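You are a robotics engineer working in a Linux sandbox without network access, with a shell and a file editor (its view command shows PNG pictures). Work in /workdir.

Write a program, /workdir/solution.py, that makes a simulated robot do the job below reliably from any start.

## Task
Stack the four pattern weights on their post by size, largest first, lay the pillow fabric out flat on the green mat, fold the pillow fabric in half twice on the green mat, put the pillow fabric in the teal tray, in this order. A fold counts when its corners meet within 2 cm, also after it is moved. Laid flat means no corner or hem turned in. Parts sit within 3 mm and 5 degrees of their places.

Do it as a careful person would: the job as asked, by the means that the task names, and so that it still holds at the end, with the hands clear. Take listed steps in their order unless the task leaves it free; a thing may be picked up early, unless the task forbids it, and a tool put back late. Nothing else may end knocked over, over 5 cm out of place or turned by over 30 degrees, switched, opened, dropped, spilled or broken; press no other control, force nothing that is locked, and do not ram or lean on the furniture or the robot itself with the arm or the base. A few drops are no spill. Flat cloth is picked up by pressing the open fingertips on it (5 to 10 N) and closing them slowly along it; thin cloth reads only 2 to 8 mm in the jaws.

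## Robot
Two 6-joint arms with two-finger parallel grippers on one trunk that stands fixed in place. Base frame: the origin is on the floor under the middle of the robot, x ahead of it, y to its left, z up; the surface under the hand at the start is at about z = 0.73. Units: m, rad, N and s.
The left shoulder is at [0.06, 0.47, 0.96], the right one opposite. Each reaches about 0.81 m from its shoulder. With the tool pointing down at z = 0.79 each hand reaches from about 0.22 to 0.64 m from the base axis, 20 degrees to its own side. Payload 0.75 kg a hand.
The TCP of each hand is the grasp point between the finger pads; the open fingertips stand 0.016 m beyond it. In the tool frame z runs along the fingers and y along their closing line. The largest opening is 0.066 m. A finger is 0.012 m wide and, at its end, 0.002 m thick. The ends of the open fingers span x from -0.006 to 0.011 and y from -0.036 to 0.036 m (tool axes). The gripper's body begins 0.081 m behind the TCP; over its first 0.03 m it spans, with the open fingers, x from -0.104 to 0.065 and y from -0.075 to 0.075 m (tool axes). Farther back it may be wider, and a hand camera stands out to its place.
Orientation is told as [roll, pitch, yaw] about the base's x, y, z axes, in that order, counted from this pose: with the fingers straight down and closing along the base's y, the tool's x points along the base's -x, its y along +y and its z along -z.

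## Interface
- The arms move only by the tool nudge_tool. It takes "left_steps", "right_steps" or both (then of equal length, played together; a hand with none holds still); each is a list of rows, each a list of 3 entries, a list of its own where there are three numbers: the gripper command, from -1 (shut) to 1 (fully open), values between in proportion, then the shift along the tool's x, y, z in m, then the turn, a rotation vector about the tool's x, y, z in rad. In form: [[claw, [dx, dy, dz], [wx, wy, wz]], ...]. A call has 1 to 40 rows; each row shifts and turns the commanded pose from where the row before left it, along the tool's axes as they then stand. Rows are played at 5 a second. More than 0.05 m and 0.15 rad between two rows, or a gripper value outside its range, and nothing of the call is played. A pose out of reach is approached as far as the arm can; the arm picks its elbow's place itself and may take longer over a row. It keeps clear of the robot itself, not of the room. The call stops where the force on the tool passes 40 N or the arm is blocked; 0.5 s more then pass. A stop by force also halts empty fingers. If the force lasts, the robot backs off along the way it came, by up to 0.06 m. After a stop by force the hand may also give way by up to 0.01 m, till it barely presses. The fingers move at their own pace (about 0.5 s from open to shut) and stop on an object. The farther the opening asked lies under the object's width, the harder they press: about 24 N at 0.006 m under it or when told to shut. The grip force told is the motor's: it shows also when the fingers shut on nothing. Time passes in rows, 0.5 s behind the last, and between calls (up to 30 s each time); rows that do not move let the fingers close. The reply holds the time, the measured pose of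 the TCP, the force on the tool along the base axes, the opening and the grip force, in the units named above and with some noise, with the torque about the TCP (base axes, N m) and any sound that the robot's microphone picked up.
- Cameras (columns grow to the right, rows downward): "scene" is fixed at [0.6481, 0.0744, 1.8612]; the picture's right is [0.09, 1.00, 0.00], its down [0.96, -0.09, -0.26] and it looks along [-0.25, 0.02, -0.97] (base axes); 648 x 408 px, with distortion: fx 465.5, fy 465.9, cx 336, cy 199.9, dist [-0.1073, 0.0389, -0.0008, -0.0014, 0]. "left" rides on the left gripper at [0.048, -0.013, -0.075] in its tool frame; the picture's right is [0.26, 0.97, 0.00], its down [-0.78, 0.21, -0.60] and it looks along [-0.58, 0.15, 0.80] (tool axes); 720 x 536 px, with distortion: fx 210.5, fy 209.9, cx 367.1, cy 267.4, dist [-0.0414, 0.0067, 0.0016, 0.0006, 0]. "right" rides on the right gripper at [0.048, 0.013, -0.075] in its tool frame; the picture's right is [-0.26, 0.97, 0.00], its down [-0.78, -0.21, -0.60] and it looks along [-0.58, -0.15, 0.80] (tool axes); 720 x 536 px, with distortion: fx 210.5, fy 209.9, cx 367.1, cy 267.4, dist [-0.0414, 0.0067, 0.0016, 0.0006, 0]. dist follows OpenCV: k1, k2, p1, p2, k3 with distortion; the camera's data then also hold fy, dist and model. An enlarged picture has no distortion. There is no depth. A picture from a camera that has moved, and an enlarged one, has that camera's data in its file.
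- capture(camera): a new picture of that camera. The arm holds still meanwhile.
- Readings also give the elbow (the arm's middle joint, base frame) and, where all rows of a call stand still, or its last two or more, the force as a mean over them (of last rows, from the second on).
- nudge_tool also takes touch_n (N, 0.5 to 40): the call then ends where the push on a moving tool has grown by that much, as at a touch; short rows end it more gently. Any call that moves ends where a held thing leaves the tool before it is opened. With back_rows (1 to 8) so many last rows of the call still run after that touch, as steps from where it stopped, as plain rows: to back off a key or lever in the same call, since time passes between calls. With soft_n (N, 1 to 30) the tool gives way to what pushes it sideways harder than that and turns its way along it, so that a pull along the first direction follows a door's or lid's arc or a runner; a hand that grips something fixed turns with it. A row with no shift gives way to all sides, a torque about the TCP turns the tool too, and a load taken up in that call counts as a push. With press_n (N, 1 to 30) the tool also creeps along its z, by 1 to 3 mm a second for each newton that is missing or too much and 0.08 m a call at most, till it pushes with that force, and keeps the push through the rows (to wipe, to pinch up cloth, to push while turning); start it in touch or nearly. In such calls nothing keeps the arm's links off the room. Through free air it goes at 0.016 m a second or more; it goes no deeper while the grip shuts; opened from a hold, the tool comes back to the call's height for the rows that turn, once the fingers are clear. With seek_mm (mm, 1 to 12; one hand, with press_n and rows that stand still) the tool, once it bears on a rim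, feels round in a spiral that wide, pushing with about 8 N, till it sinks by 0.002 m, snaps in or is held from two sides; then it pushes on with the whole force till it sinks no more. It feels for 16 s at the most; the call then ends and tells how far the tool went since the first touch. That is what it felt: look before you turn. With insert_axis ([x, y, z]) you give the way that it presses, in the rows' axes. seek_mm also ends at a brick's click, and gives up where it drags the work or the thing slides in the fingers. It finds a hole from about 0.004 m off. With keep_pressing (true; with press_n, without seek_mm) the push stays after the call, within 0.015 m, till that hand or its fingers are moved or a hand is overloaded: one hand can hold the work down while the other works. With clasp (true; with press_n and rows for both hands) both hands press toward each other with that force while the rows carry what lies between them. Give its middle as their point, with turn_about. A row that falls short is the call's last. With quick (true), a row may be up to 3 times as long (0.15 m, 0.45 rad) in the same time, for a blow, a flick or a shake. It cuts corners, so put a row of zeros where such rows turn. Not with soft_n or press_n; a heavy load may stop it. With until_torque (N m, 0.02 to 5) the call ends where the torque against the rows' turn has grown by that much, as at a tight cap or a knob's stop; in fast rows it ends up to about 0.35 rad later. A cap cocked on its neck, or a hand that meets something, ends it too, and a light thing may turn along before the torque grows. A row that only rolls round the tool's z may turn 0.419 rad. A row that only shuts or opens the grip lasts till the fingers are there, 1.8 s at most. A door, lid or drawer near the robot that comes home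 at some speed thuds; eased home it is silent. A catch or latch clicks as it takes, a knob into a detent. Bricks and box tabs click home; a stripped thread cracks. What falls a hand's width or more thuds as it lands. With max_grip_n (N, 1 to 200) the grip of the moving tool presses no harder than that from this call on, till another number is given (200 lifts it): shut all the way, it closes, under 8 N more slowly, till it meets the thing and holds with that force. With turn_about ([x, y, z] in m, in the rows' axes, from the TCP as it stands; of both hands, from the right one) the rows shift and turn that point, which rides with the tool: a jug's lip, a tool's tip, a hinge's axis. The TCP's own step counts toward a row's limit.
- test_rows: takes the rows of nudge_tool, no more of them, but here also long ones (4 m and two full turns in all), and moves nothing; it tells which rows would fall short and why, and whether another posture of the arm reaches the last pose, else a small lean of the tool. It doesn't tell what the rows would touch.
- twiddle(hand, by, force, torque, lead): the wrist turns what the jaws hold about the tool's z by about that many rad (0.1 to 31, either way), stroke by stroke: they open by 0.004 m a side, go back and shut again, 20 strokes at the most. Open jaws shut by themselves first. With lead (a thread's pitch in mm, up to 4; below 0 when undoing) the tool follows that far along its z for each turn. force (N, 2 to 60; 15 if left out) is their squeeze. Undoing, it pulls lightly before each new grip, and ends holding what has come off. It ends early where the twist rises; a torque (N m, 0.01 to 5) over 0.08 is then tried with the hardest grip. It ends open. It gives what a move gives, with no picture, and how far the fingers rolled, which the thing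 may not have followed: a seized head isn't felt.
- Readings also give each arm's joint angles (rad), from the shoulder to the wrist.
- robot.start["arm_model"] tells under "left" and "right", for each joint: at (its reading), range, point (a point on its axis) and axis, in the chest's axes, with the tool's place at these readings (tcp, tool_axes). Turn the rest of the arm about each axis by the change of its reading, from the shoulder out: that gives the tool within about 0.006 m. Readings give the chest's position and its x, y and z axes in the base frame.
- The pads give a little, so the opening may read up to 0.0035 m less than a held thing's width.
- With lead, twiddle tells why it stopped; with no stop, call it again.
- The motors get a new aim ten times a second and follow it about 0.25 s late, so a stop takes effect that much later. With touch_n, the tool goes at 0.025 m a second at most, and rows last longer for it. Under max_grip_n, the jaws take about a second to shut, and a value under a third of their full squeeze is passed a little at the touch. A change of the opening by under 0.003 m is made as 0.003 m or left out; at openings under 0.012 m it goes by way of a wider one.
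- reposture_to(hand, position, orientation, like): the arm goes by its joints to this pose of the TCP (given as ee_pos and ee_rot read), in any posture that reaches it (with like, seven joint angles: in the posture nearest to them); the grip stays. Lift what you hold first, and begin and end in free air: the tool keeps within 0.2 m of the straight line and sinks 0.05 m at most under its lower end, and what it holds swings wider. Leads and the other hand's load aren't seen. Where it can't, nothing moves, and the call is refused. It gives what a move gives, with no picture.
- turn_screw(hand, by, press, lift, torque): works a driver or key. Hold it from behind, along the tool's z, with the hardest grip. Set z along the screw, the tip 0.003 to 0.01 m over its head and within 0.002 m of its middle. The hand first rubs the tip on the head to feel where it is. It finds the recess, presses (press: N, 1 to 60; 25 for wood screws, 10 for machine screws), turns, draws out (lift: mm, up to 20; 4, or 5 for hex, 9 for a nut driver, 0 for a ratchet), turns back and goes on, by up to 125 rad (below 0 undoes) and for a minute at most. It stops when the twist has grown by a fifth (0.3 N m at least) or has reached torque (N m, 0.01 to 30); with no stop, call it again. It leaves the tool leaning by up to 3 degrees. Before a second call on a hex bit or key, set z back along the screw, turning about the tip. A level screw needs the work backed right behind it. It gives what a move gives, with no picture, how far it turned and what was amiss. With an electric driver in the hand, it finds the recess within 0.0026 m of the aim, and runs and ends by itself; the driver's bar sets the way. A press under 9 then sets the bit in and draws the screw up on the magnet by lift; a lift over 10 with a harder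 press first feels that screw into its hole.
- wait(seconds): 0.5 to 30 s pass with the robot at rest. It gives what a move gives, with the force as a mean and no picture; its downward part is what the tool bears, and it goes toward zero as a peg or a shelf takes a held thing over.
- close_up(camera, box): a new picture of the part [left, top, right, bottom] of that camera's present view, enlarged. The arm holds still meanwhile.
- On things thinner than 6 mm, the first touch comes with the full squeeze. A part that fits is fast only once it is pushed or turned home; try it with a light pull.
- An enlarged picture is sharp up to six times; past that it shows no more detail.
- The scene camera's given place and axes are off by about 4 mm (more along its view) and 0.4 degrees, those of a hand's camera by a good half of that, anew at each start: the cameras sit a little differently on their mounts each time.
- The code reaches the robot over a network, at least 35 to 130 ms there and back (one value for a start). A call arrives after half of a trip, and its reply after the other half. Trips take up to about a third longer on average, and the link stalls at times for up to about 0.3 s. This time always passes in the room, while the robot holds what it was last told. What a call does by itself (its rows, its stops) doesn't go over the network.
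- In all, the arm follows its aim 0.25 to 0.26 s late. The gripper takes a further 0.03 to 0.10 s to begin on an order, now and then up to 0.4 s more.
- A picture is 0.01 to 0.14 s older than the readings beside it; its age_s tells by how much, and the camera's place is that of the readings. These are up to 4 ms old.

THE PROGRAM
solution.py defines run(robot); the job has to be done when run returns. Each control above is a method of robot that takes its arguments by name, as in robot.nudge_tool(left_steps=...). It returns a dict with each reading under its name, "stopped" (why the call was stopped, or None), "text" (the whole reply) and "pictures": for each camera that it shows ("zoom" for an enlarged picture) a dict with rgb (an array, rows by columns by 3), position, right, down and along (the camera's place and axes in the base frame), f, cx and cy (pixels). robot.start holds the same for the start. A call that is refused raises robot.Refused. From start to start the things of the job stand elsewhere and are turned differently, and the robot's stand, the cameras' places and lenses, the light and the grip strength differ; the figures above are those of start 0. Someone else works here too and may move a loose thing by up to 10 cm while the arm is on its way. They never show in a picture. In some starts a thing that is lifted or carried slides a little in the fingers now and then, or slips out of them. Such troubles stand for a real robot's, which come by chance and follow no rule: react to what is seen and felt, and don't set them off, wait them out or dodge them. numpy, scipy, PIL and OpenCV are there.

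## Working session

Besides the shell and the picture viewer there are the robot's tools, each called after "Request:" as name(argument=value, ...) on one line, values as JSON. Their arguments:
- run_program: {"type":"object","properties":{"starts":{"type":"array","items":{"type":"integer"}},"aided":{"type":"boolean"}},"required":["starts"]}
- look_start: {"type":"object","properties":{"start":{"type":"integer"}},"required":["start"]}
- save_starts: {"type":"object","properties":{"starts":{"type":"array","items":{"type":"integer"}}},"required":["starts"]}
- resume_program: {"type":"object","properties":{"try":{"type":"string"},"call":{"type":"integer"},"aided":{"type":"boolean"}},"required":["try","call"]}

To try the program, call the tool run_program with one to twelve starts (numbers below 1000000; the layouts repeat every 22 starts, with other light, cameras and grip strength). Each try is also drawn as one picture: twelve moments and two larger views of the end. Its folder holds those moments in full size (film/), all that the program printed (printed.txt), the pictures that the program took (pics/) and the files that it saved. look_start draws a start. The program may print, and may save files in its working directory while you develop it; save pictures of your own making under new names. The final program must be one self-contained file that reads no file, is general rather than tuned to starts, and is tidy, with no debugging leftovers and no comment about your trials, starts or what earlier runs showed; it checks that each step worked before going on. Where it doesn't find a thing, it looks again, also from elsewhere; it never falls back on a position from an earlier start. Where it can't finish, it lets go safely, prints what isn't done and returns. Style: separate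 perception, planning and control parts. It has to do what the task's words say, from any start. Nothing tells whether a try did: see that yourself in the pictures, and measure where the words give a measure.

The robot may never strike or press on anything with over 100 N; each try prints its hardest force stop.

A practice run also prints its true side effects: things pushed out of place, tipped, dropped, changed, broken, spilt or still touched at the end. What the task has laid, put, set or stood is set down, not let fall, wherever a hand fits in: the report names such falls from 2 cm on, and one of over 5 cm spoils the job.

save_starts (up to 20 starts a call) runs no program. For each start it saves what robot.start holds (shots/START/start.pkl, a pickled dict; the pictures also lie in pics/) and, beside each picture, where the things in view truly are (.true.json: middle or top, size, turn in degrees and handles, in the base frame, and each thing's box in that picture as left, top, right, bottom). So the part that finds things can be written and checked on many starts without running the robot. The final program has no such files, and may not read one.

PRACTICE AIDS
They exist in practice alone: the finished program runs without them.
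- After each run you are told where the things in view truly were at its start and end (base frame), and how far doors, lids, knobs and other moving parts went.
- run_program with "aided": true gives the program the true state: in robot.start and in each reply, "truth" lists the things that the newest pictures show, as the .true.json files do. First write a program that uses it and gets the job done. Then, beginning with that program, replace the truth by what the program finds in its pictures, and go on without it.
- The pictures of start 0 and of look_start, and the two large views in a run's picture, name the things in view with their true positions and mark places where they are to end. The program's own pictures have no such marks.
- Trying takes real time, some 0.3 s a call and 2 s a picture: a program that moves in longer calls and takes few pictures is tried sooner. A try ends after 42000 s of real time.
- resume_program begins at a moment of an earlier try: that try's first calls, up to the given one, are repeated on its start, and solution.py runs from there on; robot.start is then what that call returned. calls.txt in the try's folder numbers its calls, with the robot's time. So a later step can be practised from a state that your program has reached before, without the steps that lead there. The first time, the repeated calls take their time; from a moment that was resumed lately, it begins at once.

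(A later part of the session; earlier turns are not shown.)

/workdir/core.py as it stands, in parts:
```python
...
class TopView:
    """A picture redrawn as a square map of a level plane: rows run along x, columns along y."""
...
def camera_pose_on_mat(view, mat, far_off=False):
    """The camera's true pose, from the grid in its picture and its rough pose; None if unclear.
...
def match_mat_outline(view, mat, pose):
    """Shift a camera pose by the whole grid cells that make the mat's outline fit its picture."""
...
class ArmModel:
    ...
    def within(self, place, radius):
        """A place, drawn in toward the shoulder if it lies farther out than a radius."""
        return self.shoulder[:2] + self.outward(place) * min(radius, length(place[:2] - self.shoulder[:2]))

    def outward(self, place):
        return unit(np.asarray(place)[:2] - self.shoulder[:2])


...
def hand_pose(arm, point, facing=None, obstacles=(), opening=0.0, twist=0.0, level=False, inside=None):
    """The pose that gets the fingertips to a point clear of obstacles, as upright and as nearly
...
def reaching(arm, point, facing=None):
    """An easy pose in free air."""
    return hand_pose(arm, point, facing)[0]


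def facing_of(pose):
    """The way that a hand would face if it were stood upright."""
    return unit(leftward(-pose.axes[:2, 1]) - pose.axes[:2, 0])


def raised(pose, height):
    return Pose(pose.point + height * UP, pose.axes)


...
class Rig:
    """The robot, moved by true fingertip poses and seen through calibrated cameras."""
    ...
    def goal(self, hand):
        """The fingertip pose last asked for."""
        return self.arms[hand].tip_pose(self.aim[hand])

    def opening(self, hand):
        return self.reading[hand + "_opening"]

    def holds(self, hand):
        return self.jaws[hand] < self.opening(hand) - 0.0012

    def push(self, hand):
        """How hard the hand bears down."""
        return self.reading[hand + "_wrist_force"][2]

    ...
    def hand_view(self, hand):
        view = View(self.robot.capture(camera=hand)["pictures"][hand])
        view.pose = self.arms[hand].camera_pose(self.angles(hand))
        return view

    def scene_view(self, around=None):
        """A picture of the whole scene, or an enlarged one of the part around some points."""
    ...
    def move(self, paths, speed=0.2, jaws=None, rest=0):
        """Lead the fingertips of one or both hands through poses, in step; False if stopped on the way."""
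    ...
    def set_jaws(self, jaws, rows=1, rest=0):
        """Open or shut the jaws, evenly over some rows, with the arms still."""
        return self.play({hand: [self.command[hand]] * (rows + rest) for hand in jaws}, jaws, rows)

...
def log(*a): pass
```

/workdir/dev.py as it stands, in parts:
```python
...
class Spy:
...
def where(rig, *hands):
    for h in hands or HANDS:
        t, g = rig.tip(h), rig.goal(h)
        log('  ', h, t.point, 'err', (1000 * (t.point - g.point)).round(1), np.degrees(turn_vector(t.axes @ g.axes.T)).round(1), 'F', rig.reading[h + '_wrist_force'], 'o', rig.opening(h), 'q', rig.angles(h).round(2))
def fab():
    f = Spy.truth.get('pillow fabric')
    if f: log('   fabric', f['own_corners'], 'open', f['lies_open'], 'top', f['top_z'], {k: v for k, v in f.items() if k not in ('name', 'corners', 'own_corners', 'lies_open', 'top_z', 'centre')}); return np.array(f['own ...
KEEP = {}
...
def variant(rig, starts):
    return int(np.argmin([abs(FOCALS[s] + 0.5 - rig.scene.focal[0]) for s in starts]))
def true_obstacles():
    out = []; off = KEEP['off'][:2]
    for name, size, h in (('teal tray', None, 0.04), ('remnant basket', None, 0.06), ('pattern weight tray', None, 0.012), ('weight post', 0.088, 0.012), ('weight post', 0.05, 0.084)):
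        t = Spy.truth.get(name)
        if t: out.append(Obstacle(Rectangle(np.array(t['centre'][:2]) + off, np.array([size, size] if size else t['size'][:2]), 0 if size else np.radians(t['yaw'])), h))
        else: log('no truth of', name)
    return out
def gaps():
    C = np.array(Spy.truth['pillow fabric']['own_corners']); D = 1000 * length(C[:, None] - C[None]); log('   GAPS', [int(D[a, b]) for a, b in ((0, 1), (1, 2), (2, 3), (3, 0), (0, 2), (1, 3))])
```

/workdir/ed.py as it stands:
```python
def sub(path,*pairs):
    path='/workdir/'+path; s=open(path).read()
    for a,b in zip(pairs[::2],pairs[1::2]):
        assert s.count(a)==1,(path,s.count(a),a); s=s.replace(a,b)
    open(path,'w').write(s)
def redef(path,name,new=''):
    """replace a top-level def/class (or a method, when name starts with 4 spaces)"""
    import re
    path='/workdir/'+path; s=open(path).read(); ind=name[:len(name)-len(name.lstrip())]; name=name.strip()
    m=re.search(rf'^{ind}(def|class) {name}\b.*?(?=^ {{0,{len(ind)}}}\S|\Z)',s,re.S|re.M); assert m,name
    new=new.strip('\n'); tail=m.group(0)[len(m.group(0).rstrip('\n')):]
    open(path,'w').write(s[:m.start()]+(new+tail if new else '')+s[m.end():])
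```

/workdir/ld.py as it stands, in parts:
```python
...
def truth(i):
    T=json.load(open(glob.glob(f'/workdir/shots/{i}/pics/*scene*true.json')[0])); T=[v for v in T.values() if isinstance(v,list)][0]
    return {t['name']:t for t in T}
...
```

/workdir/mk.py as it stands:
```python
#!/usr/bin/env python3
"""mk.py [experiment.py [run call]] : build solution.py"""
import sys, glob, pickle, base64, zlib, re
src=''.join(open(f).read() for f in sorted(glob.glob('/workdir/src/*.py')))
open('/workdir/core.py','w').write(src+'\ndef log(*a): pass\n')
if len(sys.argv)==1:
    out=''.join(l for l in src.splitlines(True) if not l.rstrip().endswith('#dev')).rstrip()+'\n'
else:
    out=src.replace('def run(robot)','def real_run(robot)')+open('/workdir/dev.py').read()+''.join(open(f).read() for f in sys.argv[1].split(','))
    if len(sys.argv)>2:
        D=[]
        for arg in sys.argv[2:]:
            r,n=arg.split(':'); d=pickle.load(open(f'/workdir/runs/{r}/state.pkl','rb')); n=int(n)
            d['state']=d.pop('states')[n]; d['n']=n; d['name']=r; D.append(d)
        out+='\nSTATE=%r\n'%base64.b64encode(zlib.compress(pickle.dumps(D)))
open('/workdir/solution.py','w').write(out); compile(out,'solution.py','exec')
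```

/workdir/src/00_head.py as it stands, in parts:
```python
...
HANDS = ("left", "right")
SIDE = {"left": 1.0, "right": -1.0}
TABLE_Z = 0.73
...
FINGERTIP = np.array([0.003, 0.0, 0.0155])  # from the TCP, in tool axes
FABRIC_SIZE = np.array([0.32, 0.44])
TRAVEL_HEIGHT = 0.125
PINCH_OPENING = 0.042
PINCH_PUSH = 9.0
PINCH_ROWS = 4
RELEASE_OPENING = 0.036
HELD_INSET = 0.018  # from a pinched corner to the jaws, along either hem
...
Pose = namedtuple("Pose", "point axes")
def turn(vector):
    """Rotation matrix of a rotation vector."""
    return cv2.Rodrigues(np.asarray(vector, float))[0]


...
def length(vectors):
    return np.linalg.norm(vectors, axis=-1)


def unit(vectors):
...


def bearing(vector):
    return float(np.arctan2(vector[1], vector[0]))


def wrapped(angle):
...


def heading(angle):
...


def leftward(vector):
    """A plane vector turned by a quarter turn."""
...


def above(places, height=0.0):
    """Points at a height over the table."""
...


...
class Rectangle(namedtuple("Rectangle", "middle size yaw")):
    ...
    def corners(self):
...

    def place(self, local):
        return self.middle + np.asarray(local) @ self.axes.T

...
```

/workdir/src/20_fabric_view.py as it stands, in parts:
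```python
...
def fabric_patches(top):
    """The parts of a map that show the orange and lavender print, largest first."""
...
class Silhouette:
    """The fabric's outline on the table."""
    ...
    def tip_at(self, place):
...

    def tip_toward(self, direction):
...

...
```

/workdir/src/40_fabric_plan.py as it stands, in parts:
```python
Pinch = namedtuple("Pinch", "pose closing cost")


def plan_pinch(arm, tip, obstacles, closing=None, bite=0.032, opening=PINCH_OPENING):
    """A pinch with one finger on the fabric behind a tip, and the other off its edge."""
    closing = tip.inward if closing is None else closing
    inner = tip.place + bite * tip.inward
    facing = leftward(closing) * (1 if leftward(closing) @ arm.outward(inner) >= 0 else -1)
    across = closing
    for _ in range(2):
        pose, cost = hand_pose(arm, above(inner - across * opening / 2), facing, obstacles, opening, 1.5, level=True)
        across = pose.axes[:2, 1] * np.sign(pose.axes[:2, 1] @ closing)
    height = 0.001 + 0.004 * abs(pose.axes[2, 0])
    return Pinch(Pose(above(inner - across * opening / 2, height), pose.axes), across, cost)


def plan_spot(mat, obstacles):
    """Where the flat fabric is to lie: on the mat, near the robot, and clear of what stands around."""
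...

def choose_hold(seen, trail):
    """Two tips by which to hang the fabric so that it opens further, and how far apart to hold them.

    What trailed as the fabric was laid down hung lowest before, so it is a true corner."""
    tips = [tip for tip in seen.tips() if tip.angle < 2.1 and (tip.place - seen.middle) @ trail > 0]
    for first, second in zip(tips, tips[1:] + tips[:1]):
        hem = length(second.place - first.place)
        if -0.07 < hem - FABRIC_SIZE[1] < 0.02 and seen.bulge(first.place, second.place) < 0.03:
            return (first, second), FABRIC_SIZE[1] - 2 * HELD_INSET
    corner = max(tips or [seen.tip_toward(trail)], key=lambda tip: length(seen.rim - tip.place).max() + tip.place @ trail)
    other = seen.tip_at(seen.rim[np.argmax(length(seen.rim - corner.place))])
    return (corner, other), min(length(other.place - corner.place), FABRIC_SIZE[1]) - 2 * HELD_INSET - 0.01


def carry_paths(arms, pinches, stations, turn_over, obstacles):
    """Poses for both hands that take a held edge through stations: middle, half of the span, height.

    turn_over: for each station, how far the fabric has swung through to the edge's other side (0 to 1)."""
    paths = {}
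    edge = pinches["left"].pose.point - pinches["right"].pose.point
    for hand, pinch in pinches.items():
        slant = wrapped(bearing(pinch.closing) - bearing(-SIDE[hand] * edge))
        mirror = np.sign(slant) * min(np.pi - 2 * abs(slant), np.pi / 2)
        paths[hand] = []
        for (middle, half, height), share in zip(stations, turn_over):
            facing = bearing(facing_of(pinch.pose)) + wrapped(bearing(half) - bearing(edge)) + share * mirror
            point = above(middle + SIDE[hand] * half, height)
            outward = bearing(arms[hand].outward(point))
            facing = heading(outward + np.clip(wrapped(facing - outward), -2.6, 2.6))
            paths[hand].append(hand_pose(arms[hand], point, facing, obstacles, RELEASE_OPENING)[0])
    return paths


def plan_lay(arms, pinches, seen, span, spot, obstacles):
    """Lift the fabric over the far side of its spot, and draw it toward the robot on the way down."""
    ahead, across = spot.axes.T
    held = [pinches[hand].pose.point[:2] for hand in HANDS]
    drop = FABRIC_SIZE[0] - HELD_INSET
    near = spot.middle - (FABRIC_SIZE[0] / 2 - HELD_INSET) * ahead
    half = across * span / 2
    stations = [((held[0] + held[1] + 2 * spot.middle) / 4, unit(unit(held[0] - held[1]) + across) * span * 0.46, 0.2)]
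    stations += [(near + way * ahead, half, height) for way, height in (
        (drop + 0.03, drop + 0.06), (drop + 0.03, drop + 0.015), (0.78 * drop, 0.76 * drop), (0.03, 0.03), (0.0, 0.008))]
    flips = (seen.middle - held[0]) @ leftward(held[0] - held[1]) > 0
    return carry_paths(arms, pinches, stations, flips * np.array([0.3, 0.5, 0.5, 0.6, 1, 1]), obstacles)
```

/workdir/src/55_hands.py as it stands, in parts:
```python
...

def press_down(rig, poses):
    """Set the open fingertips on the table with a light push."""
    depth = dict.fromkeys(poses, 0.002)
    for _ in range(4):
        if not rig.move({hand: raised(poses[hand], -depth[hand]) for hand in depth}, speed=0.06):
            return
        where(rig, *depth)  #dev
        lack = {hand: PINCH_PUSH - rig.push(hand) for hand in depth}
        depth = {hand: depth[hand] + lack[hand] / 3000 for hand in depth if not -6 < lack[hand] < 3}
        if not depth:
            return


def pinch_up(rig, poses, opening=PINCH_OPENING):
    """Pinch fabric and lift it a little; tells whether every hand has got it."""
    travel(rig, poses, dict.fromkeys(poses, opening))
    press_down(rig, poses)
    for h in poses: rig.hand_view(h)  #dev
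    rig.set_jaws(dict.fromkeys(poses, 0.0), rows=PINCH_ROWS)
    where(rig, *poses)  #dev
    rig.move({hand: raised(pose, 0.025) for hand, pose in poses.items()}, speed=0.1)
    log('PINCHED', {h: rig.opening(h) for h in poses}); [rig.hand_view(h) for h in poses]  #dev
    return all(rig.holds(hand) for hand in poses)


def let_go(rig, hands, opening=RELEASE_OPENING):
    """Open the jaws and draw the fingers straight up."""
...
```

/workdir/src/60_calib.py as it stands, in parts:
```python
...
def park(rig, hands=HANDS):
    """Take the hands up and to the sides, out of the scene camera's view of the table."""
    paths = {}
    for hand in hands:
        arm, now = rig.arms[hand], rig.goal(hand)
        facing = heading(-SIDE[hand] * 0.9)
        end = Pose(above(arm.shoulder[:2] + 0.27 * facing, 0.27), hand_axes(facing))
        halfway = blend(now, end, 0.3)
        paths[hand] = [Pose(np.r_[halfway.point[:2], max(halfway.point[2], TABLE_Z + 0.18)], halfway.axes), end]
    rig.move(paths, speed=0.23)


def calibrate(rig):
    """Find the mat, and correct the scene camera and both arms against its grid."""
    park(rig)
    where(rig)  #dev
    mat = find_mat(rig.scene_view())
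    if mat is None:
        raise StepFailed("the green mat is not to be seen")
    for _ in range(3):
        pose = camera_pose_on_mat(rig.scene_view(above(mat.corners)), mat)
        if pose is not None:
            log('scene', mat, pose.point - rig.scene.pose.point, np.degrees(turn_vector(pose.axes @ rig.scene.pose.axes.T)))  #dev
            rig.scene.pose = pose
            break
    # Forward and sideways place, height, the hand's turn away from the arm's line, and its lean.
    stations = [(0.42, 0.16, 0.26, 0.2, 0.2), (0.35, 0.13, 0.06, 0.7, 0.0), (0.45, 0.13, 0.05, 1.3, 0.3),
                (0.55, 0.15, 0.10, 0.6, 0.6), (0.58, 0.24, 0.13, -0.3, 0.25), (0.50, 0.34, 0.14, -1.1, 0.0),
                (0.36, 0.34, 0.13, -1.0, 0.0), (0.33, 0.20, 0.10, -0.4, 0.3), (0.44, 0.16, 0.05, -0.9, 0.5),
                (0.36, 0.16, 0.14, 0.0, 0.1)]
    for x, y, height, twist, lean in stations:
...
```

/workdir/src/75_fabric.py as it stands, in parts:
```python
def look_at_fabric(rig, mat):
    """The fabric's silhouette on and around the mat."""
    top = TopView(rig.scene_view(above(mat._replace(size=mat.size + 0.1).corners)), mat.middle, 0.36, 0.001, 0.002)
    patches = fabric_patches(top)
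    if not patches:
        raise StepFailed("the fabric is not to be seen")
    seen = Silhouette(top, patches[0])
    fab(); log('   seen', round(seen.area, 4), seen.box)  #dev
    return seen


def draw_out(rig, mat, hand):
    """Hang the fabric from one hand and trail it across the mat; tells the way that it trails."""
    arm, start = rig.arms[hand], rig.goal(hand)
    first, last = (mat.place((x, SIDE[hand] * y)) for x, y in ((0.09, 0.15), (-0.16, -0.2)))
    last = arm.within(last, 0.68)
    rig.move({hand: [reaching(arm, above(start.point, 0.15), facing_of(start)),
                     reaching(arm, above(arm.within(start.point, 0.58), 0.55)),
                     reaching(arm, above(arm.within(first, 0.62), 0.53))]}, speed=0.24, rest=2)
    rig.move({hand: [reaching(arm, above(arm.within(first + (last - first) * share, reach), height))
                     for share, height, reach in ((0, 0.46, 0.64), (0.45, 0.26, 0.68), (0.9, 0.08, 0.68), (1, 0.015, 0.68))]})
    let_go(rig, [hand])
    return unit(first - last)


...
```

View /workdir/tmp/a.png

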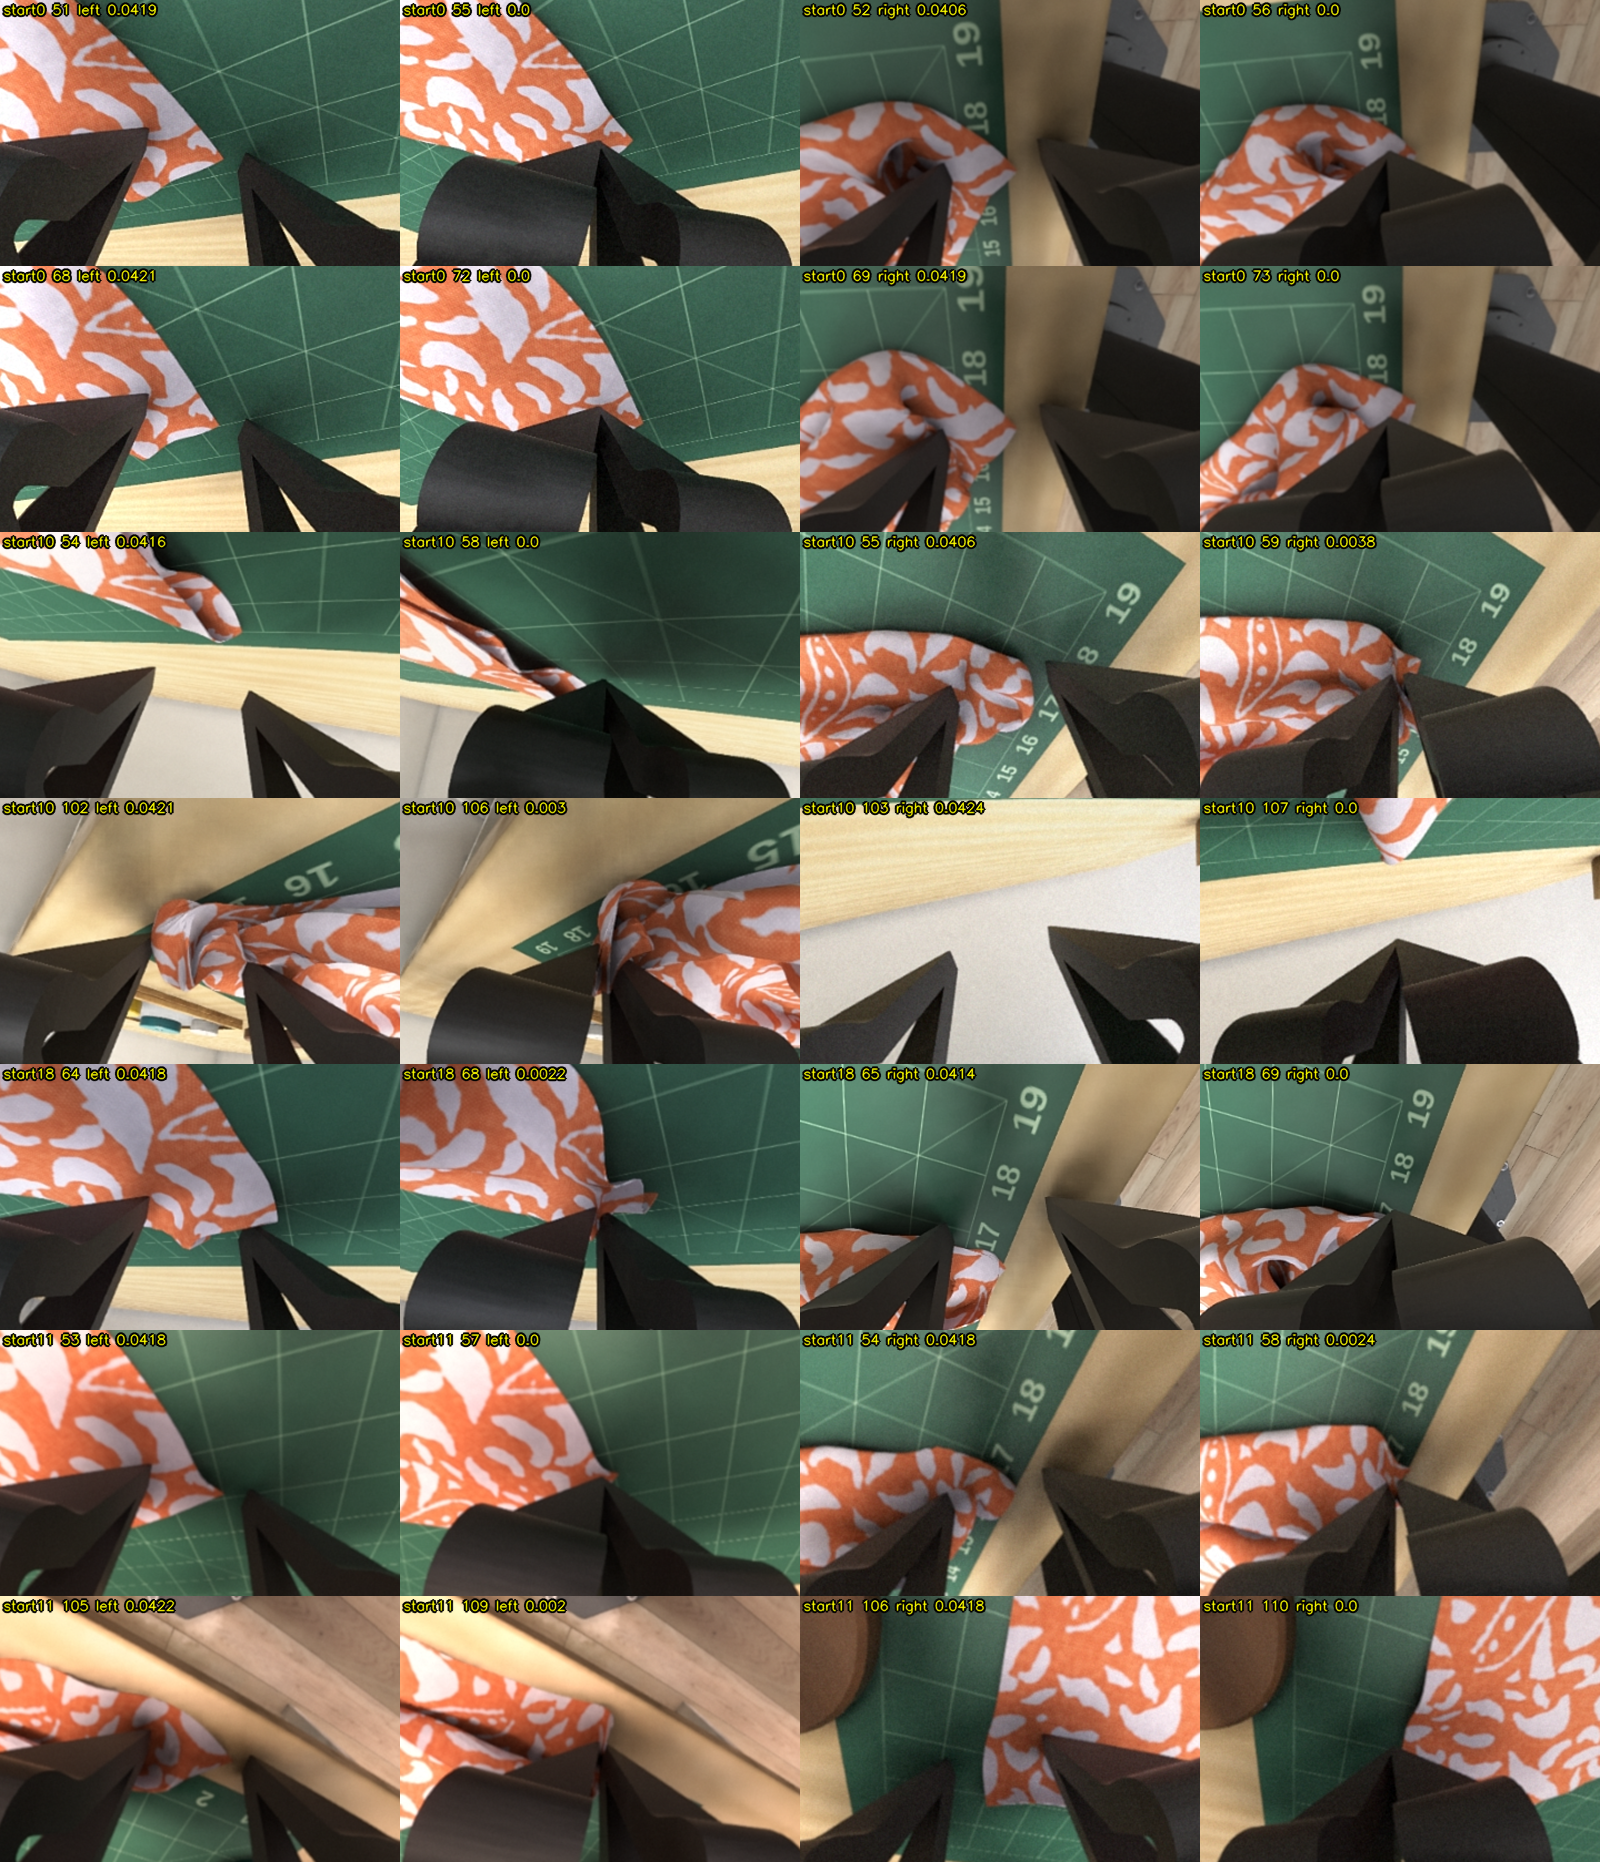

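```bash
cd /workdir; python3 - <<'E'
import sys; sys.path.insert(0,'/workdir')
from ed import *
sub('src/60_calib.py',"""        pose = camera_pose_on_mat(rig.scene_view(above(mat.corners)), mat)
        if pose is not None:
""","""        view = rig.scene_view(above(mat.grown(0.02).corners))
        pose = camera_pose_on_mat(view, mat)
        if pose is not None:
            pose = match_mat_outline(view, mat, pose)
""","heading(-SIDE[hand] * 0.9)","heading(-SIDE[hand] * 1.2)")
sub('src/00_head.py',"    def place(self, local):","""    def grown(self, margin):
        return self._replace(size=self.size + 2 * margin)

    def place(self, local):""","PINCH_ROWS = 4\n","","PINCH_OPENING = 0.042\n","","[0.32, 0.44]","[0.31, 0.435]")
sub('src/40_fabric_plan.py','Pinch = namedtuple("Pinch", "pose closing cost")','''# How far behind a tip the inner finger is set, the opening, how much lower the outer finger stands,
# and the closing line's angle to the tip's middle line.
Bite = namedtuple("Bite", "depth opening tilt slant", defaults=(0.0, 0.0))''')
redef('src/40_fabric_plan.py','plan_pinch','''
def plan_pinch(arm, tip, bite, obstacles):
    """The pose in which to pinch a tip of the fabric; None if the hand cannot get there."""
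    closing = across = heading(bearing(tip.inward) + bite.slant)
    inner = tip.place + bite.depth * tip.inward
    facing = leftward(closing) * (1 if leftward(closing) @ arm.outward(inner) >= 0 else -1)
    offset = bite.opening / 2 * (abs(bite.slant) < 1.5)
    for _ in range(2):
        pose, cost = hand_pose(arm, above(inner - across * offset), facing, obstacles, bite.opening, 1.5, level=True)
        across = pose.axes[:2, 1] * np.sign(pose.axes[:2, 1] @ closing)
    height = 0.001 + 0.004 * abs(pose.axes[2, 0]) + 0.3 * bite.tilt * bite.opening
    axes = turn(-bite.tilt * np.r_[leftward(across), 0]) @ pose.axes
    return Pose(above(inner - across * offset, height), axes) if cost < 10 else None
''')
redef('src/40_fabric_plan.py','choose_hold','''
def trailing_corner(seen, trail, held):
    """Of the tips that trailed as the fabric was laid down, the one farthest from a held place.

    What trails has hung lowest before, so it is a true corner."""
    tips = [tip for tip in seen.tips() if tip.angle < 2.2 and (tip.place - seen.middle) @ trail > 0.05]
    return max(tips or [seen.tip_toward(trail)], key=lambda tip: length(tip.place - held) + tip.place @ trail)
''')
redef('src/40_fabric_plan.py','carry_paths','''
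def carry_paths(arms, holds, body, stations, turn_over, obstacles):
    """Poses for both hands that take a held edge through stations, each a left and a right point.

    body: a place on the fabric's side of the edge.
    turn_over: for each station, how far the fabric has swung through to the other side (0 to 1)."""
    paths = {hand: [] for hand in HANDS}
    edge = holds["left"].point - holds["right"].point
    for (index, hand), (points, share) in product(enumerate(HANDS), zip(stations, turn_over)):
        hold, arm = holds[hand], arms[hand]
        side = np.sign((body - hold.point[:2]) @ leftward(-SIDE[hand] * edge))
        slant = side * (bearing(hold.axes[:, 1]) - bearing(edge))
        mirror = side * np.clip(np.pi - 2 * ((slant + 0.5) % np.pi - 0.5), -np.pi / 2, np.pi / 2)
        twist = wrapped(bearing(facing_of(hold)) - bearing(arm.outward(points[index])))
        twist += wrapped(bearing(points[0] - points[1]) - bearing(edge)) + share * mirror
        facing = heading(bearing(arm.outward(points[index])) + np.clip(twist, -2.6, 2.6))
        paths[hand].append(hand_pose(arm, points[index], facing, obstacles, RELEASE_OPENING)[0])
    return paths
''')
redef('src/40_fabric_plan.py','plan_lay','''
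def plan_lay(arms, holds, body, span, drop, spot, obstacles, leader=None):
    """Lift the fabric over the far side of its spot, and draw it toward the robot on the way down.

    leader: a hand that rises first, so that a flap lying across the held hem falls off it."""
    ahead, across = spot.axes.T
    held = np.array([holds[hand].point[:2] for hand in HANDS])
    near = spot.middle - (FABRIC_SIZE[0] / 2 - HELD_INSET) * ahead + np.outer([0.5, -0.5], across * span)
    if leader:
        low = held[1 - HANDS.index(leader)]
        lifted = np.array([above(low + 0.5 * (place - low), 0.37 if hand == leader else 0.05)
                           for hand, place in zip(HANDS, held)])
    else:
        lifted = above((held + near + 0.6 * drop * ahead) / 2, 0.2)
    stations = [lifted] + [above(near + way * ahead, height) for way, height in (
        (drop + 0.03, drop + 0.06), (drop + 0.03, drop + 0.015), (0.76 * drop, 0.78 * drop), (0.03, 0.03), (0.0, 0.008))]
    flips = (body - held[0]) @ leftward(held[0] - held[1]) > 0
    return carry_paths(arms, holds, body, stations, flips * np.array([0.3, 0.5, 0.5, 0.6, 1, 1]), obstacles)
''')
redef('src/55_hands.py','travel','''
def travel(rig, poses, opening=None):
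    """Go over everything on the table to above the given poses."""
    paths = {}
    for hand, pose in poses.items():
        paths[hand] = [end if end.point[2] > TABLE_Z + TRAVEL_HEIGHT else Pose(above(end.point, TRAVEL_HEIGHT), end.axes)
                       for end in (rig.goal(hand), pose)]
    return rig.move(paths, speed=0.23, jaws=None if opening is None else dict.fromkeys(poses, opening))
''')
redef('src/55_hands.py','press_down','''
def press_down(rig, hand, pose):
    """Set the open fingertips on the table with a light push."""
    rig.move({hand: raised(pose, 0.015)})
    depth = 0.002
    for _ in range(4):
        arrived = rig.move({hand: raised(pose, -depth)}, speed=0.06)
        where(rig, hand)  #dev
        lack = PINCH_PUSH - rig.push(hand)
        if not arrived or -7 < lack < 3:
            return
        depth += lack / 2500
''')
redef('src/55_hands.py','pinch_up','''
def pinch_up(rig, hand, pose):
    """Pinch fabric and lift it a little; tells whether the hand has got it."""
    press_down(rig, hand, pose)
    rig.hand_view(hand)  #dev
    rig.set_jaws({hand: 0.0})
    where(rig, hand)  #dev
    rig.move({hand: raised(pose, 0.03)}, speed=0.1)
    log('PINCHED', hand, rig.opening(hand)); rig.hand_view(hand)  #dev
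    return rig.holds(hand)
''')
redef('src/75_fabric.py','draw_out','''
def draw_out(rig, spot, hand):
    """Hang the fabric from one hand and trail its lower end on the mat; tells the way that it trails."""
    arm, start = rig.arms[hand], rig.goal(hand)
    first = arm.within(spot.place((-0.02, -0.13 * SIDE[hand])), 0.69)
    last = spot.place((-0.02, 0.17 * SIDE[hand]))
    rig.move({hand: [reaching(arm, above(start.point, 0.15), facing_of(start)),
                     reaching(arm, above(arm.within(start.point, 0.58), 0.56)),
                     reaching(arm, above(first, 0.54))]}, speed=0.24, rest=2)
    rig.move({hand: [reaching(arm, above(first, 0.47)), reaching(arm, above(last, 0.24))]})
    return unit(first - last)
''')
redef('src/75_fabric.py','assign','''
def take_tip(rig, hand, tip, bites, obstacles):
    """Pinch a tip of the fabric, after a close look at it, with one bite after another till it holds."""
    arm = rig.arms[hand]
    for bite in bites:
        pose = plan_pinch(arm, tip, bite, obstacles)
        if pose is None:
            return False
        travel(rig, {hand: pose}, bite.opening)
        before = tip  #dev
        tip = tip_near(rig.hand_view(hand), tip)
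        log('BITE', hand, tuple(bite), before, tip)  #dev
        pose = tip and plan_pinch(arm, tip, bite, obstacles)
        if pose is None:
            return False
        if pinch_up(rig, hand, pose):
            return True
        let_go(rig, [hand])
    return False


def lay_down(rig, body, span, drop, spot, obstacles, leader=None):
    paths = plan_lay(rig.arms, {hand: rig.goal(hand) for hand in HANDS}, body, span, drop, spot, obstacles, leader)
    rig.move({hand: path[:2] for hand, path in paths.items()}, rest=1)
    where(rig); [rig.hand_view(h) for h in HANDS]; fab()  #dev
    rig.move({hand: path[2:] for hand, path in paths.items()})
    where(rig); [rig.hand_view(h) for h in HANDS]  #dev
    return all(rig.holds(hand) for hand in HANDS)
''')
sub('src/75_fabric.py','mat._replace(size=mat.size + 0.1)','mat.grown(0.05)')
E
cat >> src/20_fabric_view.py <<'E'
def tip_near(view, tip):
    """A tip of the fabric as a closer picture shows it; None if it is gone."""
    top = TopView(view, tip.place, 0.13, 0.001, 0.002)
    patches = fabric_patches(top)
    if not patches:
        return None
    seen = Silhouette(top, patches[0])
    near = seen.rim[length(seen.rim - tip.place) < 0.05]
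    found = seen.tip_at(near[np.argmin(near @ tip.inward)]) if len(near) else None
    return found if found and length(found.place - tip.place) < 0.045 else None


E
cat > e9.py <<'E'
Q=np.pi/4
def style(v,hand,far=True):
    s=-SIDE[hand]*Q
    return [Bite(0.034,0.042),Bite(0.034,0.042,0.08),Bite(0.044,0.036),Bite(0.054,0.046),Bite(0.036,0.05,0,2*Q),Bite(0.046,0.054),
            Bite(0.034,0.042,0.16),Bite(0.045,0.042,0.08,s),Bite(0.045,0.044),Bite(0.046,0.054,0.06),Bite(0.028,0.04,0.08),Bite(0.058,0.038,0,s)][v]
STARTS=[0,1,2,3,4,5,6,7,10,13,16,18]
def spread(robot):
    rig=Rig(robot); mat=calibrate(rig); v=variant(rig,STARTS)
    park(rig); rig.scene_view()
    off=np.r_[mat.middle-Spy.truth['green mat']['top'][:2],0]; KEEP['off']=off
    rig.scene_view(above(np.array([[0.25,0.15],[0.8,0.6]])))
    obstacles=true_obstacles(); spot=plan_spot(mat,obstacles); log(spot,'variant',v)
    L=rig.arms['left']; C=fab()+off
    d=unit((C.mean(0)-C[2])[:2])
    for inset in (0.05,0.06,0.08):
        P=hand_pose(L,above(C[2][:2]+inset*d,0.006),d,twist=1.5,level=True)[0]
        travel(rig,{'left':P},0.04); rig.move({'left':P},speed=0.12); rig.set_jaws({'left':0}); where(rig,'left')
        if rig.holds('left'): break
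    trail=draw_out(rig,spot,'left'); ahead=spot.axes[:,0]
    wide=Bite(0.062,0.056)
    seen=look_at_fabric(rig,mat)
    assert take_tip(rig,'right',seen.tip_toward(trail),[style(v,'right'),wide,wide],obstacles)
    lay_down(rig,seen.middle,0.41,0.26,spot._replace(middle=spot.middle+[0.02,0]),obstacles)
    let_go(rig,['left']); park(rig,['left']); seen=look_at_fabric(rig,mat)
    assert take_tip(rig,'left',trailing_corner(seen,ahead,rig.goal('right').point[:2]),[style(v,'left'),wide,wide],obstacles)
    span=0.435-1.15*style(v,'left').depth
    lay_down(rig,seen.middle,span,0.295,spot,obstacles,'left')
    for k in range(3):
        let_go(rig,HANDS); park(rig); seen=look_at_fabric(rig,mat); gaps()
        if k==2 or seen.area<0.09: break
        for h,tip in zip(HANDS[::-1],seen.corners()[1:3]):
            assert take_tip(rig,h,tip,[style(v,h),wide,wide],obstacles)
            if h=='right': rig.move({h:Pose(rig.goal(h).point+[-0.01,0.04,0],rig.goal(h).axes)})
        lay_down(rig,seen.middle,span,0.295,spot,obstacles)
def main(robot): spread(robot)
E
./mk.py e9.py
```

```text
(no output)
```

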